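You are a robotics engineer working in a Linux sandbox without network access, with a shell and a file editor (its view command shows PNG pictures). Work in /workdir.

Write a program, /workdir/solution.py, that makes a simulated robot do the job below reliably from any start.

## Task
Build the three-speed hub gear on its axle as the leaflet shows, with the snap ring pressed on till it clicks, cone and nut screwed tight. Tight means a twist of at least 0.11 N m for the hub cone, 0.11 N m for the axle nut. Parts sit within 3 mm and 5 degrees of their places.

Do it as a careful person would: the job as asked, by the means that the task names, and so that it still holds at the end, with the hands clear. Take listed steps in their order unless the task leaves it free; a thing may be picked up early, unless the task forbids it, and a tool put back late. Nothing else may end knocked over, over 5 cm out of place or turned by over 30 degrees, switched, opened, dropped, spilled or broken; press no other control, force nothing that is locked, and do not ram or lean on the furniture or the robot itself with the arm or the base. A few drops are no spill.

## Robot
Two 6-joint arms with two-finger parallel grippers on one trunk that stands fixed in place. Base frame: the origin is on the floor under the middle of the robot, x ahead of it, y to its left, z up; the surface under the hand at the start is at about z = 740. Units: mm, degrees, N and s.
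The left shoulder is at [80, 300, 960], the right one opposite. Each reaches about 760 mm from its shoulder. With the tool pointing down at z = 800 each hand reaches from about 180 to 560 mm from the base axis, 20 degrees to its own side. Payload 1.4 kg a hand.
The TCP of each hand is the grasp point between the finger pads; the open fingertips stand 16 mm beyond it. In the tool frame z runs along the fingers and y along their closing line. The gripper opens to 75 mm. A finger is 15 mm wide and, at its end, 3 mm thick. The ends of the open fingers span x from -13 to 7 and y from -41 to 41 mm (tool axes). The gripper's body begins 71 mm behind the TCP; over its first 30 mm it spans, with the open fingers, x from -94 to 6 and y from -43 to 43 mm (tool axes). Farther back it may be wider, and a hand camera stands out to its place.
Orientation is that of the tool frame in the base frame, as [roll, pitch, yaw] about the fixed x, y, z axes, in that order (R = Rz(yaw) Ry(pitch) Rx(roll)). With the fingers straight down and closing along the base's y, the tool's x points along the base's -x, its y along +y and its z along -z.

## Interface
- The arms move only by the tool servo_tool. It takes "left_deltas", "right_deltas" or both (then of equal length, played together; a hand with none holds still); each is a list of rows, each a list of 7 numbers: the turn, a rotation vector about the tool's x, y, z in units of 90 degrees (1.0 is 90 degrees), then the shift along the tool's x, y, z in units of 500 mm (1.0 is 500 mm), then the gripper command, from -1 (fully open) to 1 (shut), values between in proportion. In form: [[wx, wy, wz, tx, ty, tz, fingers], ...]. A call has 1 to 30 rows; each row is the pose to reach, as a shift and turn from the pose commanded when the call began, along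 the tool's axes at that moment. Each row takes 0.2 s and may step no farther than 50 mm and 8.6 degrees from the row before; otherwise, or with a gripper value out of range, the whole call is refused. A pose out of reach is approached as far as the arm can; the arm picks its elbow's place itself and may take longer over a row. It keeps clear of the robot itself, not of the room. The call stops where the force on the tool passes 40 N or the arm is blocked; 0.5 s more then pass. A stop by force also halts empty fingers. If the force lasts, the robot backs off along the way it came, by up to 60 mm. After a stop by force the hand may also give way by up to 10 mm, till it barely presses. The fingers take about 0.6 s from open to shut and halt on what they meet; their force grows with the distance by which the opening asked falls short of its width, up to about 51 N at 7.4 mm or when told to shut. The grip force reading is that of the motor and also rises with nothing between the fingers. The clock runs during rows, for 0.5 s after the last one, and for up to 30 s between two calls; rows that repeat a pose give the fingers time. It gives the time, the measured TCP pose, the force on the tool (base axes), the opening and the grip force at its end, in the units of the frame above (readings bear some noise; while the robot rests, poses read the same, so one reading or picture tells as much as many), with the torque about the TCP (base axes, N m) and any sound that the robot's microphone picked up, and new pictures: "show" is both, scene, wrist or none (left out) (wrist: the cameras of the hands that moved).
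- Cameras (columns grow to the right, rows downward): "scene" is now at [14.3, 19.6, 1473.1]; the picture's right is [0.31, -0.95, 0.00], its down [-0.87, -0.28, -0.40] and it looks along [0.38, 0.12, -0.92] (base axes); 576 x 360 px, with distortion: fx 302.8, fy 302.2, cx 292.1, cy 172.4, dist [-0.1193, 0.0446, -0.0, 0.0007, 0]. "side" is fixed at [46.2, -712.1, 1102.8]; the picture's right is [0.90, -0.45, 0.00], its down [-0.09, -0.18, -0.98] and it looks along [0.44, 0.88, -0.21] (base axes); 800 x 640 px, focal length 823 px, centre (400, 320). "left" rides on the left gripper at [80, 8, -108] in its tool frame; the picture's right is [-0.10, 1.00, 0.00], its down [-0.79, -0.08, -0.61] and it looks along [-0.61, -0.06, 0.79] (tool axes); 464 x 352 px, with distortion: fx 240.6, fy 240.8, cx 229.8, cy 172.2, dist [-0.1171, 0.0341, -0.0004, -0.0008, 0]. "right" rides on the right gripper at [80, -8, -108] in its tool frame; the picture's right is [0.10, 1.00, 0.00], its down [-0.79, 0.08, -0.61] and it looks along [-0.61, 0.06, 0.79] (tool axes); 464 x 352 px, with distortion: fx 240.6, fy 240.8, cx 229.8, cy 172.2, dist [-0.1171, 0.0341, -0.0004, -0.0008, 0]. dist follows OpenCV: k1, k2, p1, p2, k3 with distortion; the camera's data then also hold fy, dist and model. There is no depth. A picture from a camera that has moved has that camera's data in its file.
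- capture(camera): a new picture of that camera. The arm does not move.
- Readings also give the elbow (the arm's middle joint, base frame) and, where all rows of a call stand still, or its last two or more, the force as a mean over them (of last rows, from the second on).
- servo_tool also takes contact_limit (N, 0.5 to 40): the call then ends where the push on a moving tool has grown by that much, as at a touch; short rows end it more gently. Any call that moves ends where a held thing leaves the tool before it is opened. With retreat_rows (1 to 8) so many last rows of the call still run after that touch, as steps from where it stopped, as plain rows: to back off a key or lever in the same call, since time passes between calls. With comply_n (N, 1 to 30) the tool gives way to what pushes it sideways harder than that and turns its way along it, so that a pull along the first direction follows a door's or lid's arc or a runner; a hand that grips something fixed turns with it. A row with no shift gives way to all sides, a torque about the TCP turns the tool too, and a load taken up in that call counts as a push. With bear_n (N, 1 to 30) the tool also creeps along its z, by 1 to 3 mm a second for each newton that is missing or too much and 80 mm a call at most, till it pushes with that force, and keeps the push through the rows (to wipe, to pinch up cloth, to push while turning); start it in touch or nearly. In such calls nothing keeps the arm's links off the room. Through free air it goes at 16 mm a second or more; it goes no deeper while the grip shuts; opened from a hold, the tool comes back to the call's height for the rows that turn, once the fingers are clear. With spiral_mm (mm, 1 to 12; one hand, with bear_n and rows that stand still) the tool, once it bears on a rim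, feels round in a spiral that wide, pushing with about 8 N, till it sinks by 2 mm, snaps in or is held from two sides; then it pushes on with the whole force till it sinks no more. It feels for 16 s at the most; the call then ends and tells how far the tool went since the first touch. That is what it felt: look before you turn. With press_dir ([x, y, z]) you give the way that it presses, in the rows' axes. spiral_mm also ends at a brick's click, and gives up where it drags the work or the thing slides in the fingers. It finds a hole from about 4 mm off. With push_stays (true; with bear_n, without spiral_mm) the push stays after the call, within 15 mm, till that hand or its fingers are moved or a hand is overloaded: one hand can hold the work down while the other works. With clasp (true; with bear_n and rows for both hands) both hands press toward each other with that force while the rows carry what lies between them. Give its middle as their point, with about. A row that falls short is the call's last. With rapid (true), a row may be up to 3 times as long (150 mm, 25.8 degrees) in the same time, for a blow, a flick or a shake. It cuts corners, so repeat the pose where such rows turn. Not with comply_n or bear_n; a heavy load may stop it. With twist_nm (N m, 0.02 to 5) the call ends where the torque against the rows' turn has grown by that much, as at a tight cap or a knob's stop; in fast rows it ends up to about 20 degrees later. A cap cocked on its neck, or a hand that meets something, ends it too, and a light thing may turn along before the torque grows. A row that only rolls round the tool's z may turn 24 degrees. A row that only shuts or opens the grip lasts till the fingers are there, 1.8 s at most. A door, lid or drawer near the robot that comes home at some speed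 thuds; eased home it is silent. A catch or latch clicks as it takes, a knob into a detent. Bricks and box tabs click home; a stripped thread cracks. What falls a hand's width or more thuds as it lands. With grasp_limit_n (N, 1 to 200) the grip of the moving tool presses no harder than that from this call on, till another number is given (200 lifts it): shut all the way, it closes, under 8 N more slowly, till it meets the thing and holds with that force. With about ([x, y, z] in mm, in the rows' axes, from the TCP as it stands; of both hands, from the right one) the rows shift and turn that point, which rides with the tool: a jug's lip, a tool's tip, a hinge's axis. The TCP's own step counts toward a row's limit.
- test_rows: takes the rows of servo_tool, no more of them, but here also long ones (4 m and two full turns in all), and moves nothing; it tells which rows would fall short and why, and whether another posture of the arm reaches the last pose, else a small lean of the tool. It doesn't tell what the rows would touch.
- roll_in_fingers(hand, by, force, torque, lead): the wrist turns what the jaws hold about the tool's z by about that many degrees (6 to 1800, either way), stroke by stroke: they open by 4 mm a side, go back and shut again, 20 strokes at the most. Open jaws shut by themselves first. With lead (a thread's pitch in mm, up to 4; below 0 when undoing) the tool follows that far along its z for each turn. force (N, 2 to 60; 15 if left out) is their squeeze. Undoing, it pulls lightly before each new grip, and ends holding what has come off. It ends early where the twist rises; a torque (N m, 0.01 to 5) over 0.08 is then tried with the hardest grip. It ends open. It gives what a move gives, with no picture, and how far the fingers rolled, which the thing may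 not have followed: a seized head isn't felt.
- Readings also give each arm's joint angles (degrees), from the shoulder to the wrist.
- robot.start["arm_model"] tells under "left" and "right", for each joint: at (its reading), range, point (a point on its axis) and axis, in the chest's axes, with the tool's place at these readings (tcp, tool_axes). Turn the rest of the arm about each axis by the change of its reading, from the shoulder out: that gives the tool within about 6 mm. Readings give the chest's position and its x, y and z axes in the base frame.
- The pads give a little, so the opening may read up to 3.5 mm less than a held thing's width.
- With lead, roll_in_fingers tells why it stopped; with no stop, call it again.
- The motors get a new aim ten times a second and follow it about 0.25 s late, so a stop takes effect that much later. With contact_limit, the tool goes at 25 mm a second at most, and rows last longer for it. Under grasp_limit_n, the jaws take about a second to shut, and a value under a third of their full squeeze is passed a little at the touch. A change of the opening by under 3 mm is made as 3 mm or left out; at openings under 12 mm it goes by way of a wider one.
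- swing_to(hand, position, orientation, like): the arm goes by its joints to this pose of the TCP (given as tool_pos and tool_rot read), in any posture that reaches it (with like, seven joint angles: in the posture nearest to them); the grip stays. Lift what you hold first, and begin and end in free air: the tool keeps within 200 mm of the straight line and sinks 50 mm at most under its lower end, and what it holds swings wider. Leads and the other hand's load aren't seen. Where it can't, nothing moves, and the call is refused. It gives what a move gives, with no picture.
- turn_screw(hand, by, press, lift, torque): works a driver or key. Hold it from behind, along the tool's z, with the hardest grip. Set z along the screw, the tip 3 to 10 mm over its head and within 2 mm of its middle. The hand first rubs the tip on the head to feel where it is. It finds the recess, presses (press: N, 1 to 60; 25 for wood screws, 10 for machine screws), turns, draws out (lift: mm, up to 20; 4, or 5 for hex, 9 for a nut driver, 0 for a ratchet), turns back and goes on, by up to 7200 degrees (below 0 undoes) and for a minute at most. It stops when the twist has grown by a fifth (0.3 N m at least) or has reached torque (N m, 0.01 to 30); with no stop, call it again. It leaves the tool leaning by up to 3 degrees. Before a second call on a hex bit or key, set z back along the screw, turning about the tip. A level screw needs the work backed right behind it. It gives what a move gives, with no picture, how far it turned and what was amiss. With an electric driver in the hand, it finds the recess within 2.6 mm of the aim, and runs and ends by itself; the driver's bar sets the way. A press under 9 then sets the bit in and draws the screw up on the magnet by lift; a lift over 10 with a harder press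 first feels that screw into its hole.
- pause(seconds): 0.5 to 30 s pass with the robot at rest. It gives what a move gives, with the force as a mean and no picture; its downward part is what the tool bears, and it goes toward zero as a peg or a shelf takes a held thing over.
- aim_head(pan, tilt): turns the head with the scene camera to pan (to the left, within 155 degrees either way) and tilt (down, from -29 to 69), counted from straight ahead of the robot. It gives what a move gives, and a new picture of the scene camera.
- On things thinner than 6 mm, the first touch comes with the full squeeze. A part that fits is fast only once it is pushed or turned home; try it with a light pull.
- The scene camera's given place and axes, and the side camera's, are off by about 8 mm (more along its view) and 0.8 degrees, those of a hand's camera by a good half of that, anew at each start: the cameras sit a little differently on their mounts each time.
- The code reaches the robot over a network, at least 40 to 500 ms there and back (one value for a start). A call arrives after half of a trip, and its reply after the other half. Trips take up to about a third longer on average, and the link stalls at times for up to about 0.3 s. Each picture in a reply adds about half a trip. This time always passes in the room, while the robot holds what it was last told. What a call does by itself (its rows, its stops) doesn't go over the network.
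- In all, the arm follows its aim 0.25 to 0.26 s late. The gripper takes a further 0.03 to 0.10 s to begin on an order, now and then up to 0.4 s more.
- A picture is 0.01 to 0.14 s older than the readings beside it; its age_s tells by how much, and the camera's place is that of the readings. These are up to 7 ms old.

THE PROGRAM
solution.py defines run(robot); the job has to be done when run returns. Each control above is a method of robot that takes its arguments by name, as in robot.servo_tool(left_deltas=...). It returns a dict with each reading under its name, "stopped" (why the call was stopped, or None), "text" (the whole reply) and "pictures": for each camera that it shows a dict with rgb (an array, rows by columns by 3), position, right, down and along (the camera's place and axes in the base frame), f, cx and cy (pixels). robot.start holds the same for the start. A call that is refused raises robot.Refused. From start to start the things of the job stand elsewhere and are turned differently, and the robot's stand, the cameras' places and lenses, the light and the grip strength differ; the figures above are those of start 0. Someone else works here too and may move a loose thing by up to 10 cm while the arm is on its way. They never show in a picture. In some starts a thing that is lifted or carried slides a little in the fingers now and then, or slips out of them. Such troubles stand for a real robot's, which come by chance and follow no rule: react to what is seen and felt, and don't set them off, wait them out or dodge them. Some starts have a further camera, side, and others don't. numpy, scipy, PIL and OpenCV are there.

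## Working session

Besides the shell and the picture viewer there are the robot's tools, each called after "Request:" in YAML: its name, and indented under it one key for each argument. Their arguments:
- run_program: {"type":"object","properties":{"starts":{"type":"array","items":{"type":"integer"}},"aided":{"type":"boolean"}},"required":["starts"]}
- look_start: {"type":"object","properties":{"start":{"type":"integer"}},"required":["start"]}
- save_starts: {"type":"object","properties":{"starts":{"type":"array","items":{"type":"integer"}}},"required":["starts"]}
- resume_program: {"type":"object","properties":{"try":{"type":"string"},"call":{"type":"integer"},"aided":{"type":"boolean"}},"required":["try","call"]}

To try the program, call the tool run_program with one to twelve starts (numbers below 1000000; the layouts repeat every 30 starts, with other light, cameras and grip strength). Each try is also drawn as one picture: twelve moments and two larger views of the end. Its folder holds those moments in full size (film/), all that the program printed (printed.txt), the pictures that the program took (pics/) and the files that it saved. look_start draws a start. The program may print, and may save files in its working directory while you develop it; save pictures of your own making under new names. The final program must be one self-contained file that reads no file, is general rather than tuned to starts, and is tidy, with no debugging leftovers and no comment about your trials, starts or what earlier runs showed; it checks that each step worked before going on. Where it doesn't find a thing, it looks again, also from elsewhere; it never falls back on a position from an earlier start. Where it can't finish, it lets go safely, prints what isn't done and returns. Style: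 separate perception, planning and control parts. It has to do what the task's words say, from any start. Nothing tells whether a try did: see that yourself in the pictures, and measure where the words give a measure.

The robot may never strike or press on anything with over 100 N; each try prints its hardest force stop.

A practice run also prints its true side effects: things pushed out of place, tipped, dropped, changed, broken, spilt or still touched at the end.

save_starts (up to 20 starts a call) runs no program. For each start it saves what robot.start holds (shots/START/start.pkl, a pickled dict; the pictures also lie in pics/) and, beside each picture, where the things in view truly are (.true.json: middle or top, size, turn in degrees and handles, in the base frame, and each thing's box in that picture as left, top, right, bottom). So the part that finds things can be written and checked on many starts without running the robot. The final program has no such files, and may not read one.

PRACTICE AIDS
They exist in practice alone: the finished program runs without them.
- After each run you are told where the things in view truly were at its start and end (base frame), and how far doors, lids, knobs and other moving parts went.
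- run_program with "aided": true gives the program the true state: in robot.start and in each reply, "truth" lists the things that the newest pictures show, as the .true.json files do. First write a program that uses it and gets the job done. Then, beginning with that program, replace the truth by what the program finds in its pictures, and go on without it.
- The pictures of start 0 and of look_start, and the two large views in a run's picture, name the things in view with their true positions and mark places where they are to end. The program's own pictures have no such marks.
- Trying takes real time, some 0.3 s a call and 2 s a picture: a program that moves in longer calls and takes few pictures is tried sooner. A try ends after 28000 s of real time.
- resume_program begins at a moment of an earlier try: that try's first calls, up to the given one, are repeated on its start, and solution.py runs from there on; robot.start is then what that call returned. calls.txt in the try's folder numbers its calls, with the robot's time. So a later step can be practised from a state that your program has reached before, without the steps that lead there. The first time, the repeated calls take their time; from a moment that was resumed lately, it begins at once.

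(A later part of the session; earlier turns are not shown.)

```bash
cd /workdir; cat src/70_handling.py
```

```text
# ---------------------------------------------------------------------------
# Control: taking parts and setting them down
# ---------------------------------------------------------------------------

SWEEP = [(240, 945, -10, [(-45, 0), (-10, 0), (25, -10), (60, -25)]),
         (370, 940, -3, [(68, -25), (42, -10), (15, 25), (-12, 0), (-40, 0)]),
         (470, 930, 15, [(-25, 0), (0, -10), (20, 25), (44, -10)])]


SEARCH = [(-0.7, 0, 0), (-0.7, 0, 0), (-1, 0.5, 0), (-0.2, -0.5, 0), (-0.7, 0, 3), (-0.7, 0, -3), (0.3, 0.3, 0), (-1.7, -0.3, 0),
          (-0.7, 0, 6), (-0.7, 0, -6), (-0.7, 1, 0), (-0.7, -1, 0), (0.3, 0, 2), (-1.5, 0, -2), (-0.7, 0, 9), (-0.7, 0, -9)]
WIGGLE = (2, 4, 6, 8, 8, 6, 4, 2, 0, -2, -4, -6, -8, -8, -6, -4, -2, 0, 2, 3, 1, 0, 0)
TWIST = 0.25


def arc(start, end, step=7):
    """Bearings from one to another, easing in and out."""
    return start + wrap(end - start) * eased(math.ceil(abs(wrap(end - start)) / step) + 2)


class Hands:
    """Both arms, with what they know of the bench."""

    def __init__(self, robot):
        self.arms = [Arm(robot, "left"), Arm(robot, "right")]
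        self.arms[0].other, self.arms[1].other = self.arms[::-1]
        self.bench = self.planner = self.background = None
        self.sweeps = 0

    def sweep(self):
        """Views of the whole bench; each sweep looks from other places than the one before."""
        views, (aside, out) = [], ((0, 0), (-11, 25), (7, -25))[self.sweeps % 3]
        self.sweeps += 1
        for arm in self.arms:
            for reach, height, pitch, bearings in SWEEP:
                for inward, twisted in bearings:
                    arm.swing(arm.outlook(inward + aside, reach + out, height, pitch + out / 5, twisted))
                    views.append(arm.look())
            arm.swing(arm.rest)
        return views

    def close_ups(self):
        views = []
        for arm in self.arms:
            for tool in self.planner.close_ups(arm):
                with contextlib.suppress(Setback):
                    self.travel(arm, arm.body.joints(tool))
                    views.append(arm.look())
            self.retire(arm)
        return views

    def get_acquainted(self):
        """Finds the fixture, the tray and the parts, and learns the arms' errors on the way."""
        for arm in self.arms:
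            arm.reset(arm.rest)
        views = self.sweep()
        for arm in self.arms:
            arm.body.find_mount([view.picture for view in views if view.own.body is arm.body][::2], Arm.WIDE)
        calibration = calibrate([arm.body for arm in self.arms], [view.update() for view in views])
        self.planner = Planner(Bench(calibration), self.arms)
        self.planner.bench.find_clutter(views)
        close = self.close_ups()
        dump((views, close, calibration), "survey.pkl")
        refine(calibration, close)
        self.planner.bench = self.bench = Bench(calibration)
        self.bench.take_stock([view.update() for view in views + close])
        checkpoint("survey")

    def travel(self, arm, joints):
        if any(one.load is not None and not one.gripping for one in self.arms):
            raise Setback("the part has slipped out")
        route = self.planner.route(arm, joints)
        if route is None:
            raise Setback(f"the {arm.side} arm has no clear way")
        arm.reset(arm.aim)
        arm.swing(*route)

    def rise(self, arm, height, speed=40):
        arm.glide(self.planner.highest(arm, arm.goal, height), speed)

    def retire(self, arm):
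        """Draws an arm back, after the other one if that is in its way."""
        if np.abs(arm.aim - arm.rest).max() > 3:
            if self.planner.route(arm, arm.rest) is None:
                self.travel(arm.other, arm.other.rest)
            self.travel(arm, arm.rest)

    def close_in(self, part, way):
        """Brings the open fingers down round a part by sight, unless the way is barred or the part stands otherwise than thought."""
        arm, planned, pitch, before = way.arm, azimuth_of(way.pick), round(pitch_of(way.pick)), Part(part.kind, part.pose)
        self.retire(arm.other)
        hover, pick = (arm.body.joints(raised(way.pick, height)) for height in (HOVER, 0))
        routes = ((aside, self.planner.route(arm, hover + aside)) for aside in self.planner.vantages(arm, hover))
        aside = next((aside for aside, route in routes if route and arm.rehearse(*route, hover, pick)), None)
        if aside is None:
            arm.barred.append(pick)
            return False
        self.travel(arm, hover + aside)
        arm.grip(way.opening)
        arm.swing(hover + 0.85 * aside)
        approach = Approach(self.bench, part, arm.look())
        arm.swing(hover)
        for attempt in range(6):
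            if not approach.locate(arm.look()):
                part.doubted = True
                raise Setback(f"the {part.kind.name} is not where it was")
            azimuth = min(grasp_azimuths(part, pitch, way.anyhow), key=lambda azimuth: abs(wrap(azimuth - planned)))
            tool = grasp(part, azimuth, pitch, way.offset)
            keyed_otherwise = part.kind in (PLATE, SPROCKET) and not way.anyhow and abs(wrap(yaw_of(part.pose) - yaw_of(before.pose), 120)) > 12
            moved = abs(tilt_of(part.pose) - tilt_of(before.pose)) > 30 or norm(part.middle - before.middle) > 16
            if not attempt and (moved or keyed_otherwise or abs(wrap(azimuth - planned)) > 20 or not self.planner.reaches(arm, tool, 1)):
                return False
            miss = rot(-UP * azimuth) @ (apply(arm.tool, FINGERTIP[0]) - apply(tool, FINGERTIP[0]))
            note("closing in", miss)
            grounded = way.anyhow and apply(arm.tool, np.concatenate(hand_shape(round(way.opening)).hulls))[:, 2].min() < TABLE + 2
            if (np.abs(miss) < np.array([2.2, 1.8, 5 if part.toppled or grounded else 1.1]) + 0.4 * max(0, attempt - 2)).all():
                return True
            if not attempt:
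                arm.glide(raised(tool, HOVER))
                arm.settle(raised(tool, 16), 1.5)
                continue
            if attempt > 1 and miss[2] < 2.5 and not part.toppled:
                arm.learn(0.3)
            arm.trace([raised(tool, height) for height in (10, 10, 7, 4, 2, 0.7, 0)])
        raise Setback(f"the fingers do not get round the {part.kind.name}")

    def take(self, part, way):
        """Grips a part and lifts it, unless the way has to be planned anew."""
        arm = way.arm
        try:
            if not self.close_in(part, way):
                return False
            self.grip(arm, part, arm.tool)
        except Setback:
            self.planner.tried.append(way.pick)
            raise
        (self.bench.loose if part.home is None else self.bench.on_tray).remove(part)
        part.home = part.site = None
        self.rise(arm, HOVER, 60)
        if part.lying and part.kind is PIN:
            arm.grip(0, grasp_limit_n=GRIPS[PIN].force)
        arm.learn(0.5)
        return True

    @staticmethod
    def grip(arm, part, tool):
        """Shuts the fingers, which are at the tool pose, on a part."""
        arm.grip(0, grasp_limit_n=14 if part.toppled else GRIPS[part.kind].force)
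        holds = [hold_of(part, tool) @ upright((0, 0, 0), spin) for spin in (0, 90)[:1 + (part.kind is PAWL)]]
        arm.hold = min(holds, key=lambda hold: abs(arm.opening - width_in(part.kind, hold)))
        width = width_in(part.kind, arm.hold)
        note("gripped", arm.opening, width, width_in(part.kind, holds[0]))
        widest = 2 * part.kind.radius if part.toppled and part.kind is not PAWL else width
        if not width - 3.6 < arm.opening < widest + min(2.5, 0.2 * width):
            raise Setback(f"the fingers missed the {part.kind.name}")
        arm.load = part

    def set_down(self, arm, tool):
        """Lowers the held part, at a tool pose, till it rests on the bench: aslant, so that the yielding wrist does not drag it."""
        part = arm.load
        tool = raised(tool, TABLE - apply(tool @ arm.hold, np.concatenate(part.kind.shape.hulls))[:, 2].min())
        yielding = UP + 0.9 * math.sin(math.radians(2 * pitch_of(tool))) * direction(azimuth_of(tool))
        self.retire(arm.other)
        self.travel(arm, arm.body.joints(raised(tool, HOVER)))
        arm.settle(shifted(tool, 9 * yielding), 1.5)
        for height in np.arange(4, -10, -1.0):
            arm.glide(shifted(tool, height * yielding), 15)
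            note("down", height, (arm.tool @ arm.hold - arm.goal @ arm.hold)[:3, 3])
            if (arm.tool @ arm.hold - arm.goal @ arm.hold)[:3, 3] @ yielding > (2.2 if height < -1.5 else 3.8):
                break
        part.pose = settled(part.kind, arm.tool @ arm.hold)
        self.let_go(arm)
        self.bench.loose.append(part)
        self.rise(arm, HOVER)

    def views(self, arm):
        """A view by the working hand and one by the watching hand."""
        views = [arm.look(), arm.other.look(still=True)]
        views[1].attend(self.background, [one.body for one in self.bench.built])
        return views

    def gauge(self, arm, free=(), known=True):
        """Measures the held part and the free parts of the stack; gives the hold with the hand's own error in it."""
        part, views = arm.load, self.views(arm)
        gauge = Gauge(self.bench, views, apply(arm.tool, FINGERTIP[0]), free)
        good = gauge.measure(part, arm.hold, known)
        note("gauge", part or free[-1], views, gauge.riders[part or free[-1]].score, None if good else gauge.riders[part or free[-1]].pose, "|", np.array([rider.score for rider in gauge.riders.values()]), round(gauge.fingers.score, 2), "" if part is None else (inv(gauge.tool) @ gauge.riders[part].pose)[:3, 3].round(1), *[(untwist(one.pose)[[0, 1, 2, 5]] - np.r_[self.bench.axle, 0]).round(1) for one in free if one is not free[-1] or part])
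        if not good:
            raise Setback("the parts at the axle do not look as they should")
        if part is None:
            return inv(arm.tool) @ gauge.tool
        arm.hold = inv(gauge.tool) @ part.pose
        return inv(arm.tool) @ part.pose

    def watch(self, arm, tools, heights):
        """Brings the idle arm to where it sees the axle while this one works at the tool poses."""
        points = self.bench.axle + np.outer(heights, UP)
        joints = self.planner.lookout(arm.other, tools, points)
        if arm.other.opening > 20:
            arm.other.grip(0)
        self.travel(arm.other, joints)
        self.background = arm.other.look()
        if arm.load is not None:
            self.background.blockers.append((arm.load.kind.shape, arm.tool @ arm.hold))

    def hover_over(self, arm, tool, rise, opening):
        """Brings a hand so far over a pose at the axle, or as far as it reaches; it opens before the axle comes between its fingers."""
        above = self.planner.highest(arm, tool, rise)
        self.retire(arm.other)
        self.travel(arm, arm.body.joints(shifted(raised(above, 10), direction(azimuth_of(above)) * -50)))
        arm.grip(opening)
        arm.glide(above)
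        return above

    def turn(self, arm, part, angle):
        """Turns a part on the axle, stroke by stroke."""
        grip = GRIPS[part.kind]
        arm, pitch, low, high = self.planner.stroke((arm, arm.other), part, 45, [30])
        tool = functools.partial(self.planner.on_axle, part, pitch=pitch)
        count = math.ceil(abs(angle) / (high - low))
        swept = (low + high) / 2 + angle / count * (eased(math.ceil(abs(angle) / count / 3) + 2) - 0.5)
        start = (low + high - angle / count) / 2
        note("turn", arm.side, angle, low, high, count)
        self.hover_over(arm, tool(start), AXLE_TOP + TABLE - part.pose[2, 3], wide_for(part.kind))
        for stroke in range(count):
            if stroke:
                arm.trace([tool(azimuth) for azimuth in swept[::-2]])
            arm.settle(tool(start), 1.5)
            arm.grip(0, grasp_limit_n=15)
            before = azimuth_of(arm.tool)
            note("gripped", arm.opening, grip.width)
            arm.trace([tool(azimuth) for azimuth in swept])
            self.bench.move(part, turned(part.pose, UP * wrap(azimuth_of(arm.tool) - before), part.pose[:3, 3]))
            note("turned", untwist(inv(arm.goal) @ arm.tool), yaw_of(part.pose))
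            arm.grip(wide_for(part.kind))
        self.rise(arm, AXLE_TOP + TABLE - part.pose[2, 3], 100)

    def present(self, arm, step, hold):
        """An empty site of the step that the arm can reach with this hold, turned toward it if need be."""
        for _ in range(3):
            sites, room = self.bench.sites(step), self.planner.room()
            angle = step.eccentric * min((self.planner.turn_toward(arm, site) for site in sites), key=abs)
            for site in sites:
                if self.planner.placing(arm, room, site, hold, [GAP_AT_AXLE if abs(angle) > 20 else GRAZING]) is not None:
                    return site
            if abs(angle) < 5:
                break
            self.turn(arm, sites[0].movable[0], angle - np.clip(angle / 2, -15, 15))
        raise Setback(f"the {step.kind.name} cannot be brought to its place")

    def bring(self, arm, site):
        """Carries the held part over the axle and gauges it there, under the other hand's eye; gives the hold."""
        step, place = site.step, self.planner.placing(arm, self.planner.room([arm.load]), site, arm.hold)
        if place is None:
            raise Setback(f"the {step.kind.name} is held so that it cannot be seated")
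        above = self.planner.highest(arm, place, AXLE_TOP + 12 - step.height)
        waiting = shifted(raised(above, 14), direction(azimuth_of(place)) * -35)
        self.travel(arm, arm.body.joints(waiting))
        self.watch(arm, [waiting, above, between(above, place, 0.5), place], (30, step.height, AXLE_TOP + 20))
        arm.glide(above)
        hold = self.gauge(arm, site.movable, known=False)
        note("hold", untwist(arm.hold)[:3], untwist(inv(grasp(Part(step.kind, upright(UP * 900)), 0, pitch_of(arm.tool))) @ upright(UP * 900))[:3])
        if not self.planner.seats(arm, self.planner.room(), step, site.held(yaw_of(arm.load.pose)) @ inv(arm.hold), GRAZING):
            raise Setback(f"the {step.kind.name} has shifted in the fingers")
        return hold

    def line_up(self, arm, tool, within):
        """Comes down to just above a tool pose, again and again till the readings put the hand within so much of it."""
        point = FINGERTIP[0] if arm.load is None else arm.hold[:3, 3]
        for _ in range(6):
            arm.trace([raised(tool, 7)] * 2 + [raised(tool, height) for height in (5, 3.5, 2.5)])
            miss = rot(-UP * azimuth_of(tool)) @ (apply(arm.tool, point) - apply(raised(tool, 2.5), point))
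            note("lined", miss)
            if (np.abs(miss) < (1.3 * within, within, 1.5)).all():
                return
            if norm(miss) > 8:
                raise Setback(f"the {arm.side} hand is held up")
            arm.learn(0.2 if norm(miss) < 2 else 0.4)

    def enter(self, arm, site, entry, hold):
        """Gets the held part's foot past a height at which the fit becomes tight; gives the hold."""
        part = arm.load

        def tool(height, offset=(0, 0, 0)):
            outward, across, turn = offset
            seat = site.held(yaw_of(part.pose), entry + height) @ upright((0, 0, 0), turn * bool(site.step.period))
            return shifted(seat, rot(UP * azimuth_of(arm.goal)) @ (outward, across, 0)) @ inv(hold)

        if site.step.eccentric and part.pose[2, 3] - TABLE > entry + 20:
            arm.glide(tool(part.pose[2, 3] - TABLE - entry - 3, (-5, 0, 0)))
            arm.glide(tool(9, (-5, 0, 0)))
        for attempt, offset in enumerate(SEARCH):
            if attempt or part.pose[2, 3] - TABLE > entry + 20:
                arm.glide(tool(5, offset), 30)
                hold = self.gauge(arm, site.movable)
            self.line_up(arm, tool(0, offset), 0.7)
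            arm.trace([tool(height, offset) for height in (1.5, 0.5, -0.5, -1.5, -2.5, -3.5)])
            if site.step.period and entry < AXLE_TOP and (arm.tool @ hold - tool(0) @ hold)[2, 3] > -2.7:
                arm.trace([tool(-3.5, np.add(offset, (0, 0, turn))) for turn in WIGGLE])
            reached = rot(-UP * azimuth_of(arm.goal)) @ (arm.tool @ hold - tool(0) @ hold)[:3, 3]
            note("ENTER", part.kind.name, entry, reached, arm.reply[arm.side + "_wrist_force"])
            if reached[2] < -1.2:
                try:
                    found = self.gauge(arm, site.movable)
                except Setback:
                    if reached[2] < -3:
                        return hold
                    raise
                miss = (part.pose - tool(0) @ hold)[:3, 3]
                if miss[2] < -1.5 and norm(miss[:2]) < 3:
                    return found
        raise Setback(f"the {part.kind.name} does not go in")

    def sink(self, arm, site, height, hold):
        """Lowers the held part bit by bit to a height; gives the height at which it rests."""
        start = (arm.goal @ hold)[2, 3] - TABLE
        for goal in np.linspace(start, height, math.ceil(abs(start - height) / 8) + 1)[1:]:
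            arm.glide(site.held(yaw_of(arm.load.pose), goal) @ inv(hold), 20)
            if (arm.tool @ hold)[2, 3] - TABLE > goal + 3.5:
                break
        return (arm.tool @ hold)[2, 3] - TABLE

    def lower(self, arm, site, hold):
        """Lowers the held part through its fits on to its seat."""
        part, step = arm.load, site.step
        for entry in step.entries:
            hold = self.enter(arm, site, entry, hold)
        for _ in range(3):
            height = self.sink(arm, site, step.height - 1 - step.drop / 2, hold)
            seat = site.seat(yaw_of(part.pose))
            note("SEAT", part.kind.name, (arm.tool @ hold - seat)[:3, 3], arm.reply[arm.side + "_wrist_force"])
            if height < step.height + 2:
                part.pose = seat
                return
            hold = self.enter(arm, site, max(height, step.height + 3.5), hold)
        raise Setback(f"the {part.kind.name} does not go home")

    @staticmethod
    def let_go(arm):
        arm.trim = np.zeros(6)
        arm.trace([arm.tool] * 2)
        arm.grip(max(loose_for(arm.load.kind), arm.opening + 7.5))
        arm.load = None

    def shift(self, part, site=None):
        """Moves a part to a bare spot from which it is easier to take, or else another one that is in its way."""
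        if part.moves > 5:
            raise Setback(f"there is no way to bring the {part.kind.name} to its place")
        way = self.planner.detour(part, site)
        if way is None:
            detours = ((one, self.planner.detour(one)) for one in self.planner.obstacles(part) if one.moves < 3)
            part, way = next((detour for detour in detours if detour[1]), (part, None))
        if way is None:
            part.doubted = True
            raise Setback(f"there is no way to take the {part.kind.name}")
        note("detour", part.kind.name, way.arm.side, pitch_of(way.pick), self.planner.askew(way.arm, way.pick), way.place[:3, 3], self.planner.askew(way.arm, way.place), way.opening)
        if self.take(part, way):
            part.moves += 1
            self.set_down(way.arm, way.place)

    def fetch(self, step):
        """Takes a part of the step, or else moves it to where it can be taken."""
        site = self.bench.sites(step)[0]
        parts = sorted((part for part in self.bench.on_tray + self.bench.loose if part.kind is step.kind), key=lambda part: part.toppled)
        if not parts:
            raise Setback(f"the {step.kind.name} was not found")
        part, way = next(((part, way) for part in parts for way in [self.planner.way(part, site)] if way), (parts[0], None))
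        if way is None:
            return self.shift(part, site)
        note("way", step.kind.name, way.arm.side, pitch_of(way.pick), self.planner.askew(way.arm, way.pick), self.planner.askew(way.arm, way.place))
        self.present(way.arm, step, hold_of(part, way.pick))
        self.take(part, way)

    def seat(self, arm, step):
        """Brings the held part to a site of the step and lets it go there."""
        part, room = arm.load, self.planner.room([arm.load])
        site = next((site for site in self.bench.sites(step) if self.planner.placing(arm, room, site, arm.hold) is not None), None)
        if site is None:
            raise Setback(f"the {step.kind.name} is held so that it cannot be seated")
        part.site = site
        hold = self.bring(arm, site)
        checkpoint(f"over{len(self.bench.built)}_{Dev.calls}", (arm, site, hold))
        arm.heard = arm.other.heard = ""
        self.lower(arm, site, hold)
        self.let_go(arm)
        self.bench.build_in(part)
        self.rise(arm, 25)
        self.secure(arm, part)

    def put_aside(self, arm):
        """Sets the held part down on a bare spot, as nearly upright as its hold allows."""
        axis = arm.hold[:3, 2]
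        pitch = np.clip(math.degrees(math.atan2(-axis[0], -axis[2])), TIPPING, TIPPED)
        note("aside", pitch, axis)
        place = next(self.planner.set_downs(arm, arm.load, arm.hold, pitch), None)
        if place is None:
            raise Setback(f"there is no room to set the {arm.load.kind.name} down")
        self.set_down(arm, place[0])

    def give_up(self, arm):
        """Opens a hand whose part has slipped out or is stuck."""
        if arm.load is not None:
            self.bench.lose(arm.load, arm.tool @ arm.hold)
            arm.load = None
        if arm.gripping:
            arm.grip(arm.opening + 10)

    def back_out(self, arm):
        """Lifts a hand straight out of whatever it was at, with its part if it still has that."""
        at_axle = norm((apply(arm.goal, FINGERTIP[0]) - self.bench.axle)[:2]) < 70
        if arm.load is not None:
            arm.grip(0)
        if arm.load is None or not arm.gripping or at_axle and 6.5 < arm.opening < width_in(arm.load.kind, arm.hold) - 3.7:
            self.give_up(arm)
        arm.trim = np.zeros(6)
        points = apply(arm.goal, FINGERTIP if arm.load is None else np.r_[FINGERTIP, apply(arm.hold, np.concatenate(arm.load.kind.shape.hulls))])
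        rise = TABLE + (AXLE_TOP + 12 if at_axle else 70) - points[:, 2].min()
        try:
            if rise > 0:
                self.rise(arm, rise)
        except Setback:
            if at_axle and not arm.fell_short:
                self.give_up(arm)
            raise

    def look_round(self):
        """Looks at the whole bench anew."""
        for arm in self.arms:
            self.retire(arm)
        views = self.sweep()
        dump(views, f"sweep{Dev.calls}.pkl")
        with contextlib.suppress(Setback):
            self.bench.follow_tray(views)
        self.bench.take_stock(views)

    def come_to(self, part):
        """Brings an open hand to just above a part on the axle, under the other hand's eye; gives that hand's arm."""
        way = next(self.planner.safe_picks(part, pitches_for(part.kind), self.planner.room([part])), None)
        if way is None:
            raise Setback(f"no hand reaches the {part.kind.name}")
        arm, tool = way.arm, raised(way.pick, 25)
        above = self.hover_over(arm, tool, TABLE + AXLE_TOP - 5 - part.pose[2, 3], way.opening)
        self.watch(arm, [above, tool], (30, part.pose[2, 3] - TABLE, AXLE_TOP + 20))
        self.background.blockers.append(part.body)
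        arm.glide(tool)
        return arm

    def revisit(self, part):
        """Looks again for a part that was left on the stack, and takes hold of it if it sticks above its seat."""
        site, step, seen = part.site, part.site.step, []
        heights = [*np.arange(step.home, step.height + 0.1, 2), *(one for one in step.entries if one < AXLE_TOP)]
        part.pose = site.seat(yaw_of(part.pose), max(heights))
        arm = self.come_to(part)
        views = self.views(arm)
        for height in heights:
            part.pose = site.seat(yaw_of(part.pose), height)
            gauge = Gauge(self.bench, views, apply(arm.tool, FINGERTIP[0]), [part])
            gauge.measure(None, None, False)
            seen.append((gauge.riders[part].score, part.pose, inv(arm.tool) @ gauge.tool))
        score, part.pose, error = max(seen, key=lambda one: one[0])
        note("revisit", part, views, score, None, np.array([one[0] for one in seen]))
        if score < 0.4:
            self.bench.built.remove(part)
            raise Setback(f"the {part.kind.name} is not on the axle")
        if part.kind in (CONE, NUT, SNAP_RING) and part.pose[2, 3] - TABLE < step.height + 3 or part.seated:
            return self.secure(arm, part)
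        tool = grasp(part, azimuth_of(arm.goal), pitch_of(arm.goal)) @ inv(error)
        self.line_up(arm, tool, 1)
        arm.trace([raised(tool, 1), tool])
        self.grip(arm, part, arm.tool @ error)
        self.bench.built.remove(part)
        self.back_out(arm)

    def press(self, arm, part):
        """Presses on the snap ring's top with both fingertips, ever harder, till it clicks."""
        for _ in range(4):
            error = self.gauge(arm, [part])
            tool = raised(grasp(part, azimuth_of(arm.goal), pitch_of(arm.goal)), part.kind.height - GRIPS[part.kind].tip) @ inv(error)
            arm.grip(2 * SNAP_BORE + 2)
            arm.glide(raised(tool, 7))
            self.line_up(arm, tool, 1)
            for push in range(3, 31, 3):
                arm.trace([raised(tool, -1)] * 3, push)
                note("push", push, (arm.tool - tool)[:3, 3], arm.reply[arm.side + "_wrist_force"])
                if arm.clicked:
                    break
            arm.trace([raised(tool, height) for height in (0, 2, 8, 15)], (push / 2, 0, 0, 0))
            if arm.clicked:
                return
        raise Setback("the snap ring does not click")

    def wring(self, arm, part, tools):
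        """Shuts the fingers on a threaded part, turns it through the tool poses and lets go; tells whether it resisted."""
        arm.grip(0, grasp_limit_n=60)
        if not -3.6 < arm.opening - GRIPS[part.kind].width < 3.2:
            raise Setback(f"the fingers missed the {part.kind.name}")
        try:
            arm.trace(tools, 3, twist_nm=TWIST)
            resisted = False
        except Setback:
            resisted = True
        note("wrung", resisted, wrap(azimuth_of(arm.tool) - azimuth_of(tools[0])), arm.opening)
        part.pose = upright(part.pose[:3, 3], azimuth_of(arm.tool))
        arm.trace([arm.tool] * 2)
        arm.grip(wide_for(part.kind))
        return resisted

    def screw(self, part, seat):
        """Turns a part down its thread, stroke by stroke, till it is tight at the height of its seat."""
        arm, pitch, low, high = self.planner.stroke(self.planner.by_nearness(), part, 65, [120, 90, 60])
        tool = functools.partial(self.planner.on_axle, part, pitch=pitch)
        note("screw", arm.side, pitch, low, high)
        self.hover_over(arm, tool(high), 30, wide_for(part.kind))
        self.watch(arm, [tool(azimuth) for azimuth in np.linspace(low, high, 5)] + [tool((low + high) / 2)], (30, seat, AXLE_TOP + 10))
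        self.background.blockers.append(part.body)
        arm.glide(tool(high), 30)
        resisted = 0
        for stroke in range(round(4500 / (high - low))):
            start = high - (high + 3 - yaw_of(part.pose)) % 60 + 3 if part.kind is NUT else high
            arm.trace([raised(tool(azimuth), 1) for azimuth in arc(azimuth_of(arm.goal), start)] + [tool(start)] * 2)
            if stroke % 4 == 0 or resisted == 2:
                self.gauge(arm, [part])
            if resisted == 2 and part.pose[2, 3] - TABLE < seat + 1.5:
                return arm
            resisted = min(2, resisted + 1) * self.wring(arm, part, [tool(azimuth) for azimuth in arc(start, low, 3 if resisted else 7)])
        raise Setback(f"the {part.kind.name} does not screw down")

    def secure(self, arm, part):
        """Presses or screws home the part that was just let go, if it needs that, and makes sure that it sits right."""
        step = part.site.step
        if part.kind in (CONE, NUT):
            arm = self.screw(part, step.home)
        else:
            if part.kind is SNAP_RING and not any(one.clicked for one in self.arms):
                self.press(arm, part)
            part.pose = part.site.seat(yaw_of(part.pose), step.home)
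            self.gauge(arm, [*part.carriers[::-1], part])
            if not part.seated:
                raise Setback(f"the {part.kind.name} does not sit right")
        part.secured = True
        self.bench.true_up()
        self.rise(arm, max(0, AXLE_TOP - 5 - step.height) + 25 * (part.kind in (CONE, NUT)), 100)
        checkpoint(f"built{len(self.bench.built) - 1}")
```

```bash
cd /workdir; cat src/50_planning.py; cat src/80_job.py
```

```text
# ---------------------------------------------------------------------------
# Planning: grasps, clear ways and places to watch from
# ---------------------------------------------------------------------------

Grip = collections.namedtuple("Grip", "width tip pitch force")
Grip.__doc__ = "Width between the pads, height of the fingertips on the part, the pitch that suits best, and the squeeze."
GRIPS = {CAGE: Grip(47.2, 10, 47, 45), PIN: Grip(5, 19, 44, 35), PINION: Grip(14.8, 1.5, 36, 45),
         PLATE: Grip(44, 0, 36, 45), CLUTCH: Grip(15, 8, 28, 45), GEAR_RING: Grip(56, 24, 32, 50),
         SPRING: Grip(14, 8, 28, 45), PAWL: Grip(5, 7, 44, 40), BALL_RING: Grip(58, 8, 28, 50),
         DRIVER: Grip(35.2, 17, 28, 45), SPROCKET: Grip(58, -2, 20, 45), SNAP_RING: Grip(43.9, 1, 20, 45),
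         RACE: Grip(23.6, 1.2, 24, 35), CONE: Grip(24.8, 4, 20, 45), NUT: Grip(17, 2.5, 20, 45)}
HOVER = 45.0
GAP_AT_AXLE, GRAZING = 0.5, -1.0
STEEP, TIPPING, TIPPED = (20, 10, 30, 0, 38, -10, 42, 45, 48, -20, -30, -36), -34, 47


def grasp(part, azimuth, pitch, offset=(0, 0)):
    """The tool pose at which the fingertips pinch a part, offset outward and upward; one that lies is taken near its top
    if it is to be stood up."""
    kind, R = part.kind, leaning(UP, azimuth, pitch)[:3, :3]
    point = part.pose[:3, 3] + UP * max(GRIPS[kind].tip, 0.8 if part.pose[2, 3] < TABLE + 15 else -9)
    if part.toppled:
        toward_top = max(kind.height / 10, GRIPS[kind].tip - kind.height / 2) * (part.lying and pitch == TIPPING)
        point = part.middle + direction(azimuth) * toward_top - UP * min(GRIPS[kind].width / 2 + 0.3, 5)
    point = point + direction(azimuth) * offset[0] + UP * offset[1]
    share, tips = np.clip(0.5 + pitch / 60, 0.1, 0.9), FINGERTIP @ R.T
    return frame(point - np.r_[(share * tips[0] + (1 - share) * tips[1])[:2], tips[:, 2].min()], R)


def grasp_azimuths(part, pitch, anyhow=False):
    """The azimuths from which the fingers close squarely on a part; anyhow adds those at which it turns to suit them."""
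    if part.lying:
        step = 180 if part.kind in REVERSIBLE else 360 if pitch == TIPPING else 90 if part.kind is PAWL else 180
        square = heading(part.pose[:3, 2]) + np.arange(0, 359.9, step)
        return np.add.outer(square, (0, -15, 15, -28, 28) if anyhow else 0).ravel()
    if part.toppled:
        return np.arange(0, 360, 12.0)
    if part.kind is PAWL:
        return yaw_of(part.pose) + np.add.outer((0, 180), (0, -15, 15, -28, 28, 93) if anyhow else (0, -15, 15)).ravel()
    teeth = 13 if part.pose[2, 3] < TABLE + 15 else 26
    step, phase = {NUT: (60, 0), SPROCKET: (360 / teeth, 7)}.get(part.kind, (6 if anyhow else 12, -yaw_of(part.pose)))
    azimuths = yaw_of(part.pose) + phase + np.add.outer(np.arange(0, 359.9, step), (0, -10, 10, -20, 20) if anyhow and part.kind is NUT else 0).ravel()
    return azimuths[np.abs(np.sin(np.radians(azimuths - heading(part.pose[:3, 2])))) * tilt_of(part.pose) < 7]


def twist_in_grip(part, tool):
    """By how many degrees the closing fingers turn a part about the vertical."""
    if part.lying:
        return wrap(azimuth_of(tool) - heading(part.pose[:3, 2]), 90 if part.kind is PAWL else 180)
    period = {PAWL: 90, NUT: 60}.get(part.kind)
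    return wrap(azimuth_of(tool) - yaw_of(part.pose), period) if period and not part.toppled else 0.0


def hold_of(part, tool):
    """A part's pose in the tool frame once the fingers have shut on it."""
    turn = wrap(azimuth_of(tool) - heading(part.pose[:3, 2])) if part.lying and part.kind in REVERSIBLE else twist_in_grip(part, tool)
    hold = inv(tool) @ turned(part.pose, UP * turn, part.middle)
    return shifted(hold, (0, -apply(hold, UP * part.kind.height / 2)[1], 0))


def width_in(kind, hold):
    """The width of a held part between the pads."""
    return (12, 5, 14)[np.argmax(np.abs(hold[1, :3]))] if kind is PAWL else GRIPS[kind].width


@functools.lru_cache(maxsize=None)
def hand_planes(opening):
    """The bounding planes of the hand's bodies, those of all but the fingers with an allowance."""
    solids = [planes + (0, 0, 0, -3 * (corners[:, 2].min() < -100)) for planes, corners in hand_shape(opening).solids]
    return np.concatenate(solids), np.cumsum([0] + [len(planes) for planes in solids[:-1]])


class Room:
    """The free space round one hand."""

    def __init__(self, bodies, points=()):
        self.points = np.concatenate([apply(pose, shape.cloud) for shape, pose in bodies] + list(points))
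        self.tree = cKDTree(self.points)

    def clearance(self, tool, opening, load=None):
        """About how far (up to 30 mm) the hand, and the load that it holds, keep from everything."""
        planes, starts = hand_planes(round(opening))
        near = self.points[self.tree.query_ball_point(apply(tool, (0, 0, -95)), 165)]
        gap = min(30, apply(tool, np.concatenate(hand_shape(round(opening)).hulls[6:]))[:, 2].min() - TABLE - 3)
        if len(near):
            near = apply(inv(tool), near)
            near = near[(np.abs(near[:, 1]) < 92) & (near[:, 2] < 47)]
            gap = np.maximum.reduceat(near @ planes[:, :3].T + planes[:, 3], starts, axis=1).min(initial=gap)
        if load is not None:
            gap = min(gap, self.tree.query(apply(tool, load), distance_upper_bound=30)[0].min())
        return gap

    def wrist_clearance(self, arm, joints):
        """How far the motor that stands out from an arm's wrist keeps from everything."""
        return self.tree.query(apply(arm.chain.frames(joints + arm.body.errors[:6])[4], (-55, 0, 0)))[0] - 42

    def arm_clearance(self, arm, joints, opening, load=None):
        return min(self.clearance(arm.body.tool_at(joints), opening, load), self.wrist_clearance(arm, joints))


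def arm_cloud(arm, joints=None):
    """Points on the hand and the forearm, grown a little."""
    frames = arm.chain.frames((arm.posture.joints if joints is None else joints) + arm.body.errors[:6])
    links = [a + np.outer(np.linspace(0, 1, 8), b - a) for a, b in zip(frames[1:4, :3, 3], frames[2:5, :3, 3])]
    around = np.r_[np.eye(3), -np.eye(3)] * 45
    hand = hand_shape(round(arm.opening / 25) * 25).cloud
    outward = (hand - hand.mean(0)) / np.linalg.norm(hand - hand.mean(0), axis=1)[:, None]
    return np.r_[apply(frames[6], hand + 10 * outward), (np.concatenate(links)[:, None] + around).reshape(-1, 3)]


Way = collections.namedtuple("Way", "arm pick place opening anyhow offset", defaults=(False, (0, 0)))
Way.__doc__ = "The tool poses that take a part and set it down; the offset is how much farther out and higher than usual it is pinched."


class Planner:
    """Chooses how to take a part and how to bring it to its place."""

    def __init__(self, bench, arms):
        self.bench, self.arms, self.tried = bench, arms, []
        self.own_body = Room([(PEDESTAL, np.eye(4))])

    def room(self, without=(), other=None, robot=PEDESTAL, bodies=(), points=()):
        """The free space without some parts, and with the other arm and further things."""
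        return Room([(robot, np.eye(4)), *self.bench.bodies(without), *bodies],
                    [self.bench.clutter, *points] + ([] if other is None else [arm_cloud(other)]))

    @staticmethod
    def reaches(arm, tool, margin=4):
        joints = arm.body.joints(tool)
        return arm.chain.margin(joints) > margin and joints[2] > 2.5 * margin + 5 and all(np.abs(joints - one).max() > 2.5 * margin for one in arm.barred)

    def highest(self, arm, tool, rise):
        """The tool pose raised by so much, or as far as the arm reaches."""
        heights = np.linspace(0, rise, math.ceil(rise / 5) + 1)[1:] if rise > 0 else []
        return raised(tool, max(itertools.takewhile(lambda height: self.reaches(arm, raised(tool, height), 2), heights), default=0))

    def leeway(self, arm, room, tool, opening, rise):
        """How far the hand keeps from everything as it comes straight down to the pose from so high above it."""
        reached = all(self.reaches(arm, raised(tool, height)) for height in (0, rise))
        least = room.wrist_clearance(arm, arm.body.joints(tool)) if reached else -30
        for height in 0, 8, 18, 30, rise:
            if least > -2:
                least = min(least, room.clearance(raised(tool, height), opening) - 0.04 * height)
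        return least

    @staticmethod
    def strain(arm, tool):
        """A cost for poses at which the arm is nearly stretched."""
        return 0.5 * max(0, 45 - arm.body.joints(tool)[2])

    @staticmethod
    def askew(arm, tool):
        """By how many degrees the hand points away from straight out."""
        return wrap(azimuth_of(tool) - heading(tool[:3, 3] - arm.chain.base))

    def picks(self, part, pitches, anyhow=False, arms=None):
        """All grasps on a part that an arm reaches, each with its cost."""
        for arm, pitch in itertools.product(arms or self.arms, pitches):
            for tool in (grasp(part, azimuth, pitch) for azimuth in grasp_azimuths(part, pitch, anyhow)):
                if abs(self.askew(arm, tool)) < (105 if anyhow else 75) and self.reaches(arm, tool):
                    yield (abs(pitch - pitches[0]) + 0.12 * abs(self.askew(arm, tool)) + abs(twist_in_grip(part, tool))
                           + 0.3 * self.strain(arm, tool) + 25 * self.drawbacks(part, tool)), arm, tool

    def drawbacks(self, part, tool):
        """Counts the like grasps that were tried in vain, a pawl that may spin when pinched by its edges, and the heights
        of the hand at which the stack hides the part or at which the robot's own body is near."""
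        count = sum(norm(untwist(inv(tool) @ one)) < 20 for one in self.tried)
        count += 2 * (part.kind is PAWL and abs(tool[:3, 1] @ part.pose[:3, 0]) > 0.7)
        if tool[0, 3] < 330:
            count += sum(max(0, 1 - self.own_body.clearance(raised(tool, height), 30) / 22) for height in (0, HOVER))
        if 15 < norm((part.middle - self.bench.axle)[:2]) < 100:
            for eye in apply(tool, CAMERA) + np.outer((0, HOVER), UP):
                count += any(one.kind.shape.hides(apply(inv(one.pose), part.middle[None]), apply(inv(one.pose), eye), 3)[0] for one in self.bench.built)
        return count

    def placings(self, arm, site, hold):
        """The tool poses that seat a held part, each with its cost, the handiest first."""
        found = []
        for yaw in np.arange(0, 359.9, site.step.period or 8):
            tool = site.held(yaw) @ inv(hold)
            askew, aside = abs(self.askew(arm, tool)), site.step.eccentric * abs(self.turn_toward(arm, site, azimuth_of(tool)))
            if askew < 46 and aside < 21:
                found.append((0.2 * askew + 0.3 * aside + self.strain(arm, raised(tool, 20)), tool))
        return sorted(found, key=lambda one: one[0])

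    def turn_toward(self, arm, site, azimuth=None):
        """The turn of the carrier that presents a site to a hand: on the near side of the axle, a pawl's on the watcher's side."""
        azimuth = heading(self.bench.axle - arm.chain.base) if azimuth is None else azimuth
        return wrap(azimuth + 180 + 90 * arm.sign * (site.step.kind is PAWL) - heading(site.seat()[:3, 3] - self.bench.axle))

    def seats(self, arm, room, step, tool, gap=GAP_AT_AXLE):
        """Whether the hand can bring the part of a step down to the tool pose; letting go of a pawl, it may brush the spring."""
        rise = max(step.entries) - step.height + (35 if step.eccentric else 10)
        return self.leeway(arm, room, tool, loose_for(step.kind), rise) > gap - (step.kind is PAWL)

    def placing(self, arm, room, site, hold, gaps=(GAP_AT_AXLE, GRAZING)):
        tools = [tool for _, tool in self.placings(arm, site, hold)]
        return next((tool for gap in gaps for tool in tools if self.seats(arm, room, site.step, tool, gap)), None)

    def presented(self, arm, site):
        """The site as it will be once its carrier is turned to face the arm."""
        if not site.step.eccentric:
            return site
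        return site._replace(carrier=Part(site.carrier.kind, turned(site.carrier.pose, UP * self.turn_toward(arm, site), self.bench.axle)))

    def way(self, part, site, without=()):
        """The handiest grasp that takes the part from where it is to the site; a pin, which does not stand, even if it lies."""
        if part.toppled and part.kind is not PIN or self.bench.may_lean(part):
            return None
        root = site.movable[:1] * site.step.eccentric
        room, options = self.room([part, *without, *(self.bench.riders(root[0]) if root else ())]), []
        for cost, arm, pick in self.picks(part, [TIPPING] if part.lying else pitches_for(part.kind)):
            options += [(cost + more, arm, pick, place) for more, place in self.placings(arm, self.presented(arm, site), hold_of(part, pick))[:1]]
        grazing = None
        for _, arm, pick, place in sorted(options, key=lambda option: option[0]):
            if self.leeway(arm, room, pick, wide_for(part.kind), HOVER) > 5 and self.seats(arm, room, site.step, place, GRAZING):
                way = Way(arm, pick, place, wide_for(part.kind))
                if self.seats(arm, room, site.step, place):
                    return way
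                grazing = grazing or way
        return grazing

    def set_downs(self, arm, part, hold, pitch):
        """The tool poses of a pitch that put a held part on a bare spot, the handiest first, and its poses there."""
        room, axle, bare = self.room([part], robot=KEEP_OUT), self.bench.axle, self.bench.bare
        gaps = room.tree.query(np.c_[bare, np.full(len(bare), TABLE + 8)])[0] - part.kind.radius
        reaches = np.array([np.linalg.norm(bare - one.chain.base[:2], axis=1) for one in self.arms])
        handy = 310 if tilt_of(leaning((0, 0, 0), 0, pitch) @ hold) > 45 else 420
        costs = np.abs(reaches.min(0) - handy) + 0.4 * np.linalg.norm(bare - axle[:2], axis=1) - 3 * np.minimum(gaps, 60)
        spots = bare[[i for i in np.argsort(costs) if gaps[i] > 28]]
        while len(spots):
            spot, spots = spots[0], spots[np.linalg.norm(spots - spots[0], axis=1) > 50]
            for askew in 0, -30, 30, -60, 60, -90, 90:
                tool = leaning((0, 0, 0), heading(spot - arm.chain.base[:2]) + askew, pitch)
                corners = apply(tool @ hold, np.concatenate(part.kind.shape.hulls))
                tool = shifted(tool, np.r_[spot - corners.mean(0)[:2], TABLE - corners[:, 2].min()])
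                if self.leeway(arm, room, tool, wide_for(part.kind), HOVER) > 3:
                    yield tool, Part(part.kind, settled(part.kind, tool @ hold))

    def safe_picks(self, part, pitches, room, arms=None):
        """The grasps on a part that keep clear of everything else; those with little room to spare come last."""
        tight, kind, wide = [], part.kind, wide_for(part.kind, part.toppled)
        offsets = [(0, 0)] + [(beyond, 0) for beyond in (3, -3, 5.5, -5.5) if kind is PAWL]
        offsets += [(0, min(5, kind.height - GRIPS[kind].tip - 4.5))] * (not part.toppled and not kind.flat)
< truncated lines 245-246 >
            for opening, offset in variants:
                way = Way(arm, shifted(square, direction(azimuth_of(square)) * offset[0] + UP * offset[1]), None, opening, True, offset)
                leeway = self.leeway(arm, room, way.pick, opening, HOVER)
                if leeway > 5 and not any(offset):
                    yield way
                    break
                if leeway > GRAZING and not self.bench.holds_up(apply(way.pick, np.concatenate(mirrored(FINGER_END, opening)))):
                    tight.append((min(leeway, 5) + opening / 4 - abs(offset[0]) / 4 - offset[1] / 2 - cost / 40, way))
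                if leeway < -8:
                    break
        yield from (way for _, way in sorted(tight, key=lambda option: -option[0]))

    def obstacles(self, part):
        """The loose parts that are in the way of the grasp that would suit a part best without them."""
        way = next(self.safe_picks(part, STEEP, self.room(self.bench.loose + [part])), None)
        return [one for one in self.bench.loose if way and one is not part and self.leeway(way.arm, Room([one.body]), way.pick, way.opening, HOVER) < 3]

    def detour(self, part, site=None):
        """A way to a bare spot, if possible one from which the part can go on to the site or be stood up."""
        def ready(moved):
            if moved.toppled and (moved.kind is not PIN or site is None):
                return any(abs(twist_in_grip(moved, way.pick)) < 1 for way in self.safe_picks(moved, [TIPPING], room))
            if site is None:
                return any(itertools.islice(self.safe_picks(moved, STEEP[:1], self.later_room(part)), 1))
            return self.way(moved, site, [part])

        def cost(way):
            return abs(pitch_of(way.pick) - pitches[0]) / 20 - min(6, self.leeway(way.arm, room, way.pick, way.opening, HOVER))

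        room, fallback = self.room([part]), None
        for pitches in ([TIPPING], STEEP)[not part.toppled or part.kind is PIN:]:
            ways, righting = {}, 0 if pitches is STEEP else min(tilt_of(part.pose), TIPPED - TIPPING)
            for way in (way for arm in self.arms for way in itertools.islice(self.safe_picks(part, pitches, room, [arm]), 12)):
                ways.setdefault((way.arm, round(pitch_of(way.pick))), way)
            for arm in sorted({arm for arm, _ in ways}, key=lambda arm: min(cost(way) for way in ways.values() if way.arm is arm)):
                spots = ((way, *spot) for way in ways.values() if way.arm is arm
                         for spot in itertools.islice(self.set_downs(arm, part, hold_of(part, way.pick), pitch_of(way.pick) + righting), 50))
                for way, place, moved in itertools.islice(spots, 100):
                    if ready(moved):
                        return way._replace(place=place)
                    fallback = fallback or way._replace(place=place)
        return fallback

    def later_room(self, part, without=()):
        """The room round a part as it will be when its turn has come."""
        earlier = list(itertools.takewhile(lambda step: step.kind is not part.kind, LEAFLET))
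        stack = [(step.kind.shape, upright((*self.bench.axle[:2], TABLE + step.height))) for step in earlier]
        gone = [one for one in self.bench.loose + self.bench.on_tray if any(step.kind is one.kind for step in earlier)]
        return self.room([part, *gone, *without], bodies=stack)

    def endangered(self):
        """A loose part that can be taken now, but can hardly be seen or taken once the stack has grown."""
        def leeway(part, room):
            way = next(self.safe_picks(part, STEEP, room), None)
            return -9 if way is None else self.leeway(way.arm, room, way.pick, way.opening, HOVER)

        for part in self.bench.loose:
            distance = norm((part.middle - self.bench.axle)[:2])
            if distance < 170 and (now := leeway(part, self.room(self.bench.loose))) > -9:
                if distance < 55 or leeway(part, self.later_room(part, self.bench.loose)) < min(4, now - 2):
                    return part
        return None

    def by_nearness(self):
        return sorted(self.arms, key=lambda arm: norm((arm.chain.base - self.bench.axle)[:2]))

    def on_axle(self, part, azimuth, pitch):
        """The tool pose that holds a part squarely on the axle."""
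        return grasp(Part(part.kind, upright((*self.bench.axle[:2], part.pose[2, 3]))), azimuth, pitch)

    def stroke(self, arms, part, widest, spans):
        """An arm, a pitch and the bearings between which it can turn a part on the axle, by the first of the spans that fits."""
        room = self.room([part])

        @functools.lru_cache(maxsize=None)
        def ends(arm, pitch):
            def free(azimuth):
                return self.leeway(arm, room, self.on_axle(part, azimuth, pitch), wide_for(part.kind), 30) > GAP_AT_AXLE

            ahead = heading(self.bench.axle - arm.chain.base)
            return [[np.nan, *itertools.takewhile(free, ahead + side * np.arange(0, widest + 1, 5))][-1] for side in (-1, 1)]

        for span, arm, pitch in itertools.product(spans, arms, pitches_for(part.kind)):
            low, high = ends(arm, pitch)
            if high - low >= span - 1:
                return arm, pitch, low, high
        raise Setback(f"no hand can turn the {part.kind.name}")

    def vantages(self, arm, joints):
        """Swivels (in joint readings) to places beside a hovering hand from where its camera gains depth, the widest first."""
        room = self.room(other=arm.other)
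        step = np.eye(6)[0] * np.degrees(10 / norm((arm.body.tool_at(joints)[:3, 3] - arm.chain.base)[:2]))

        def free(side):
            steps = (joints + side * k * step for k in range(1, 10))
            return side * len(list(itertools.takewhile(lambda q: room.arm_clearance(arm, q, 60) > 8, steps)))

        near = np.sign(arm.aim[0] - joints[0])
        return [count * step for count in sorted(np.outer((1, 0.4), (free(near), free(-near))).ravel(), key=abs, reverse=True) + [0]]

    def lifted(self, arm, joints):
        """Joint readings for a pose high above this one, drawn in as far as need be."""
        tool = arm.body.tool_at(joints)
        inward = -direction(heading(tool[:3, 3] - arm.chain.base))
        for back, steeper in sorted(itertools.product(range(-120, 241, 30), range(-30, 31, 10)), key=lambda x: abs(x[0]) + 3 * abs(x[1])):
            high = shifted(turned(tool, np.cross(UP, inward) * steeper, tool[:3, 3]), inward * back + UP * max(0, TABLE + 225 - tool[2, 3]))
            if self.reaches(arm, high):
                return arm.body.joints(high)
        return joints

    def route(self, arm, goal):
        """Joint readings through which the arm swings to the goal clear of everything, if there are any."""
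        room, start = self.room([arm.load], arm.other), arm.aim
        load = None if arm.load is None else apply(arm.hold, np.concatenate(arm.load.kind.shape.hulls))

        def gap(joints):
            return room.arm_clearance(arm, joints, arm.opening, load)

        def worst(stops):
            """The least gap on the way; near the ends, where the hand has to be close to things, gaps count for more."""
            least = 20
            for a, b in zip(stops, stops[1:]):
                for q in np.linspace(a, b, math.ceil(np.abs(b - a).max() / 1.5) + 2)[1:-1]:
                    due = min(20, *(free + 0.5 * np.abs(q - end).max() for end, free in ends))
                    least = min(least, gap(q) + 20 - due)
                    if least < 10:
                        return least
            return least

        ends = [(start, gap(start) - 3), (goal, gap(goal) - 3)]
        up, over = self.lifted(arm, start), self.lifted(arm, goal)
        choices = [[], [up], [over], [up, over]]
        for posture in arm.rest, arm.outlook(0, 215, 975, 8):
            back = [np.r_[q[0], posture[1:]] for q in (start, goal)]
            choices += [[up, *back, over], [*back, over], [up, *back], back]
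        best = 10, None
        for vias in choices:
            best = max(best, (worst([start, *vias, goal]), [*vias, goal]), key=lambda one: one[0])
            if best[0] >= 20:
                break
        return best[1]

    def close_ups(self, arm):
        """Tool poses like those of the work, from which a hand sees the fixture or the tray."""
        room, fixture, tray = self.room(), self.bench.axle + 120 * UP, apply(self.bench.tray, (-30, 20, 95))
        for target, short, pitch, askew in ((tray, 40, 24, 0), (tray, 40, 44, 0), (fixture, 80, 45, -35), (fixture, 80, 25, -35),
                                            (fixture, 80, 25, 0), (fixture, 80, 45, 0), (fixture, 80, 45, 35), (fixture, 80, 25, 35)):
            azimuth = heading(target - arm.chain.base) + askew * -arm.sign
            tools = (leaning(target - direction(azimuth) * (short + back) + UP * rise, azimuth, pitch) for rise in (0, 30) for back in (0, 30, 60))
            yield from itertools.islice((tool for tool in tools if self.reaches(arm, tool, 8) and room.clearance(tool, arm.WIDE) > 25), 1)

    def lookout(self, arm, tools, points):
        """Joint readings from which the idle arm sees the points well while the other hand works at the tool poses."""
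        busy = [arm_cloud(arm.other, arm.other.body.joints(tool)) for tool in tools]
        room, target, options = self.room(robot=KEEP_OUT, points=busy), np.mean(points, 0), []
        ahead, working = heading(target - arm.chain.base), azimuth_of(tools[-1])
        for distance, swing, aside, down in itertools.product((190, 210, 230, 255, 285, 330, 420), range(-60, 61, 15), (-30, 0, 30), (22, 32)):
            across = abs(math.sin(math.radians(ahead + swing - working)))
            tool = leaning(target, ahead + swing + aside, 52.3 - down + (8 if aside else 20))
            eye = target - distance * (direction(ahead + swing) * math.cos(math.radians(down)) - UP * math.sin(math.radians(down)))
            options.append((min(across, 0.9) / (distance + 60) * (1 + abs(aside) / 200 + down / 400), shifted(tool, eye - (tool @ arm.body.mount)[:3, 3])))
        for _, tool in sorted(options, key=lambda option: -option[0]):
            if self.reaches(arm, tool) and room.clearance(tool, 0) > 20:
                eye = (tool @ arm.body.mount)[:3, 3]
                if not hand_shape(0, False).hides(apply(inv(tool), points), apply(inv(tool), eye), 3).any():
                    return arm.body.joints(tool)
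        raise Setback("there is no place to watch from")


def pitches_for(kind):
    best = GRIPS[kind].pitch
    return [best + change for change in (0, 3, -3, 6, -6, 10, -10, 14, 18, 22) if best + change <= 52]


def loose_for(kind):
    """The opening that lets a part go."""
    return max(13, GRIPS[kind].width + 7)


def wide_for(kind, toppled=False):
    """The opening with which the fingers come down round a part."""
    return min(Arm.WIDE, GRIPS[kind].width + 22 if kind is PAWL else (2 * kind.radius if toppled else GRIPS[kind].width) + 16)
# ---------------------------------------------------------------------------
# Control: the job
# ---------------------------------------------------------------------------

TROUBLES = Setback, ArithmeticError, LookupError, ValueError


class Job:
    """Works through the leaflet, and gets over setbacks on the way."""

    def __init__(self, hands):
        self.hands = hands
        self.failures = self.shifts = 0

    @property
    def holder(self):
        return next((arm for arm in self.hands.arms if arm.load is not None), None)

    def done(self, step):
        bench = self.hands.bench
        return bench is not None and sum(part.secured for part in bench.built if part.kind is step.kind) == PARTS_LIST[step.kind]

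    def advance(self, step):
        """Does the next thing that the step needs."""
        hands, newest = self.hands, self.hands.bench.built[-1]
        if self.holder and self.holder.load.kind is not step.kind:
            hands.put_aside(self.holder)
        elif self.holder:
            hands.seat(self.holder, step)
        elif newest.kind is step.kind and not newest.secured:
            hands.revisit(newest)
        elif step is LEAFLET[0] and hands.bench.missing and hands.sweeps < 3:
            hands.look_round()
        elif step is LEAFLET[0] and self.shifts < 6 and (part := hands.planner.endangered()):
            self.shifts += 1
            hands.shift(part)
        else:
            hands.fetch(step)

    def recover(self):
        """Frees the hands; sets down a part that keeps failing, and looks for those that are missing."""
        for arm in sorted(self.hands.arms, key=lambda arm: arm.load is None):
            self.hands.back_out(arm)
        if self.holder:
            if self.failures % 2 == 0:
                self.hands.put_aside(self.holder)
        elif self.hands.bench.missing or self.failures % 3 == 0:
            self.hands.look_round()

    def carry_out(self, step):
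        upset, fitted = False, -1
        for _ in range(90):
            if self.done(step):
                return
            if fitted < (secured := sum(part.secured for part in self.hands.bench.built)):
                fitted, self.failures = secured, 0
            try:
                if upset:
                    self.recover()
                    checkpoint(f"recovered{Dev.calls}")
                upset = False
                self.advance(step)
            except TROUBLES as setback:
                note("SETBACK", setback)
                checkpoint(f"setback{Dev.calls}")
                upset, self.failures = True, self.failures + 1
                if self.failures > 11:
                    break
        raise Setback(f"the {step.kind.name} could not be fitted")

    def begin(self):
        for _ in range(3):
            try:
                return self.hands.get_acquainted()
            except TROUBLES as setback:
                note("SETBACK", setback)
        raise Setback("the fixture or the tray was not found")

    def clear_away(self):
        """Sets down what a hand still holds, and draws both hands back."""
        for _ in range(4 * (self.hands.bench is not None)):
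            with contextlib.suppress(*TROUBLES):
                for arm in self.hands.arms:
                    self.hands.back_out(arm)
                if self.holder:
                    self.hands.put_aside(self.holder)
                for arm in self.hands.arms:
                    self.hands.retire(arm)
                return


def run(robot):
    job = Job(Hands(robot))
    try:
        job.begin()
        for step in LEAFLET:
            job.carry_out(step)
    except Setback as setback:
        print(f"Stopped: {setback}.")
    job.clear_away()
    left = [step.kind.name for step in LEAFLET if not job.done(step)]
    print(f"Not fitted: {', '.join(left)}." if left else "The hub gear is built.")
```

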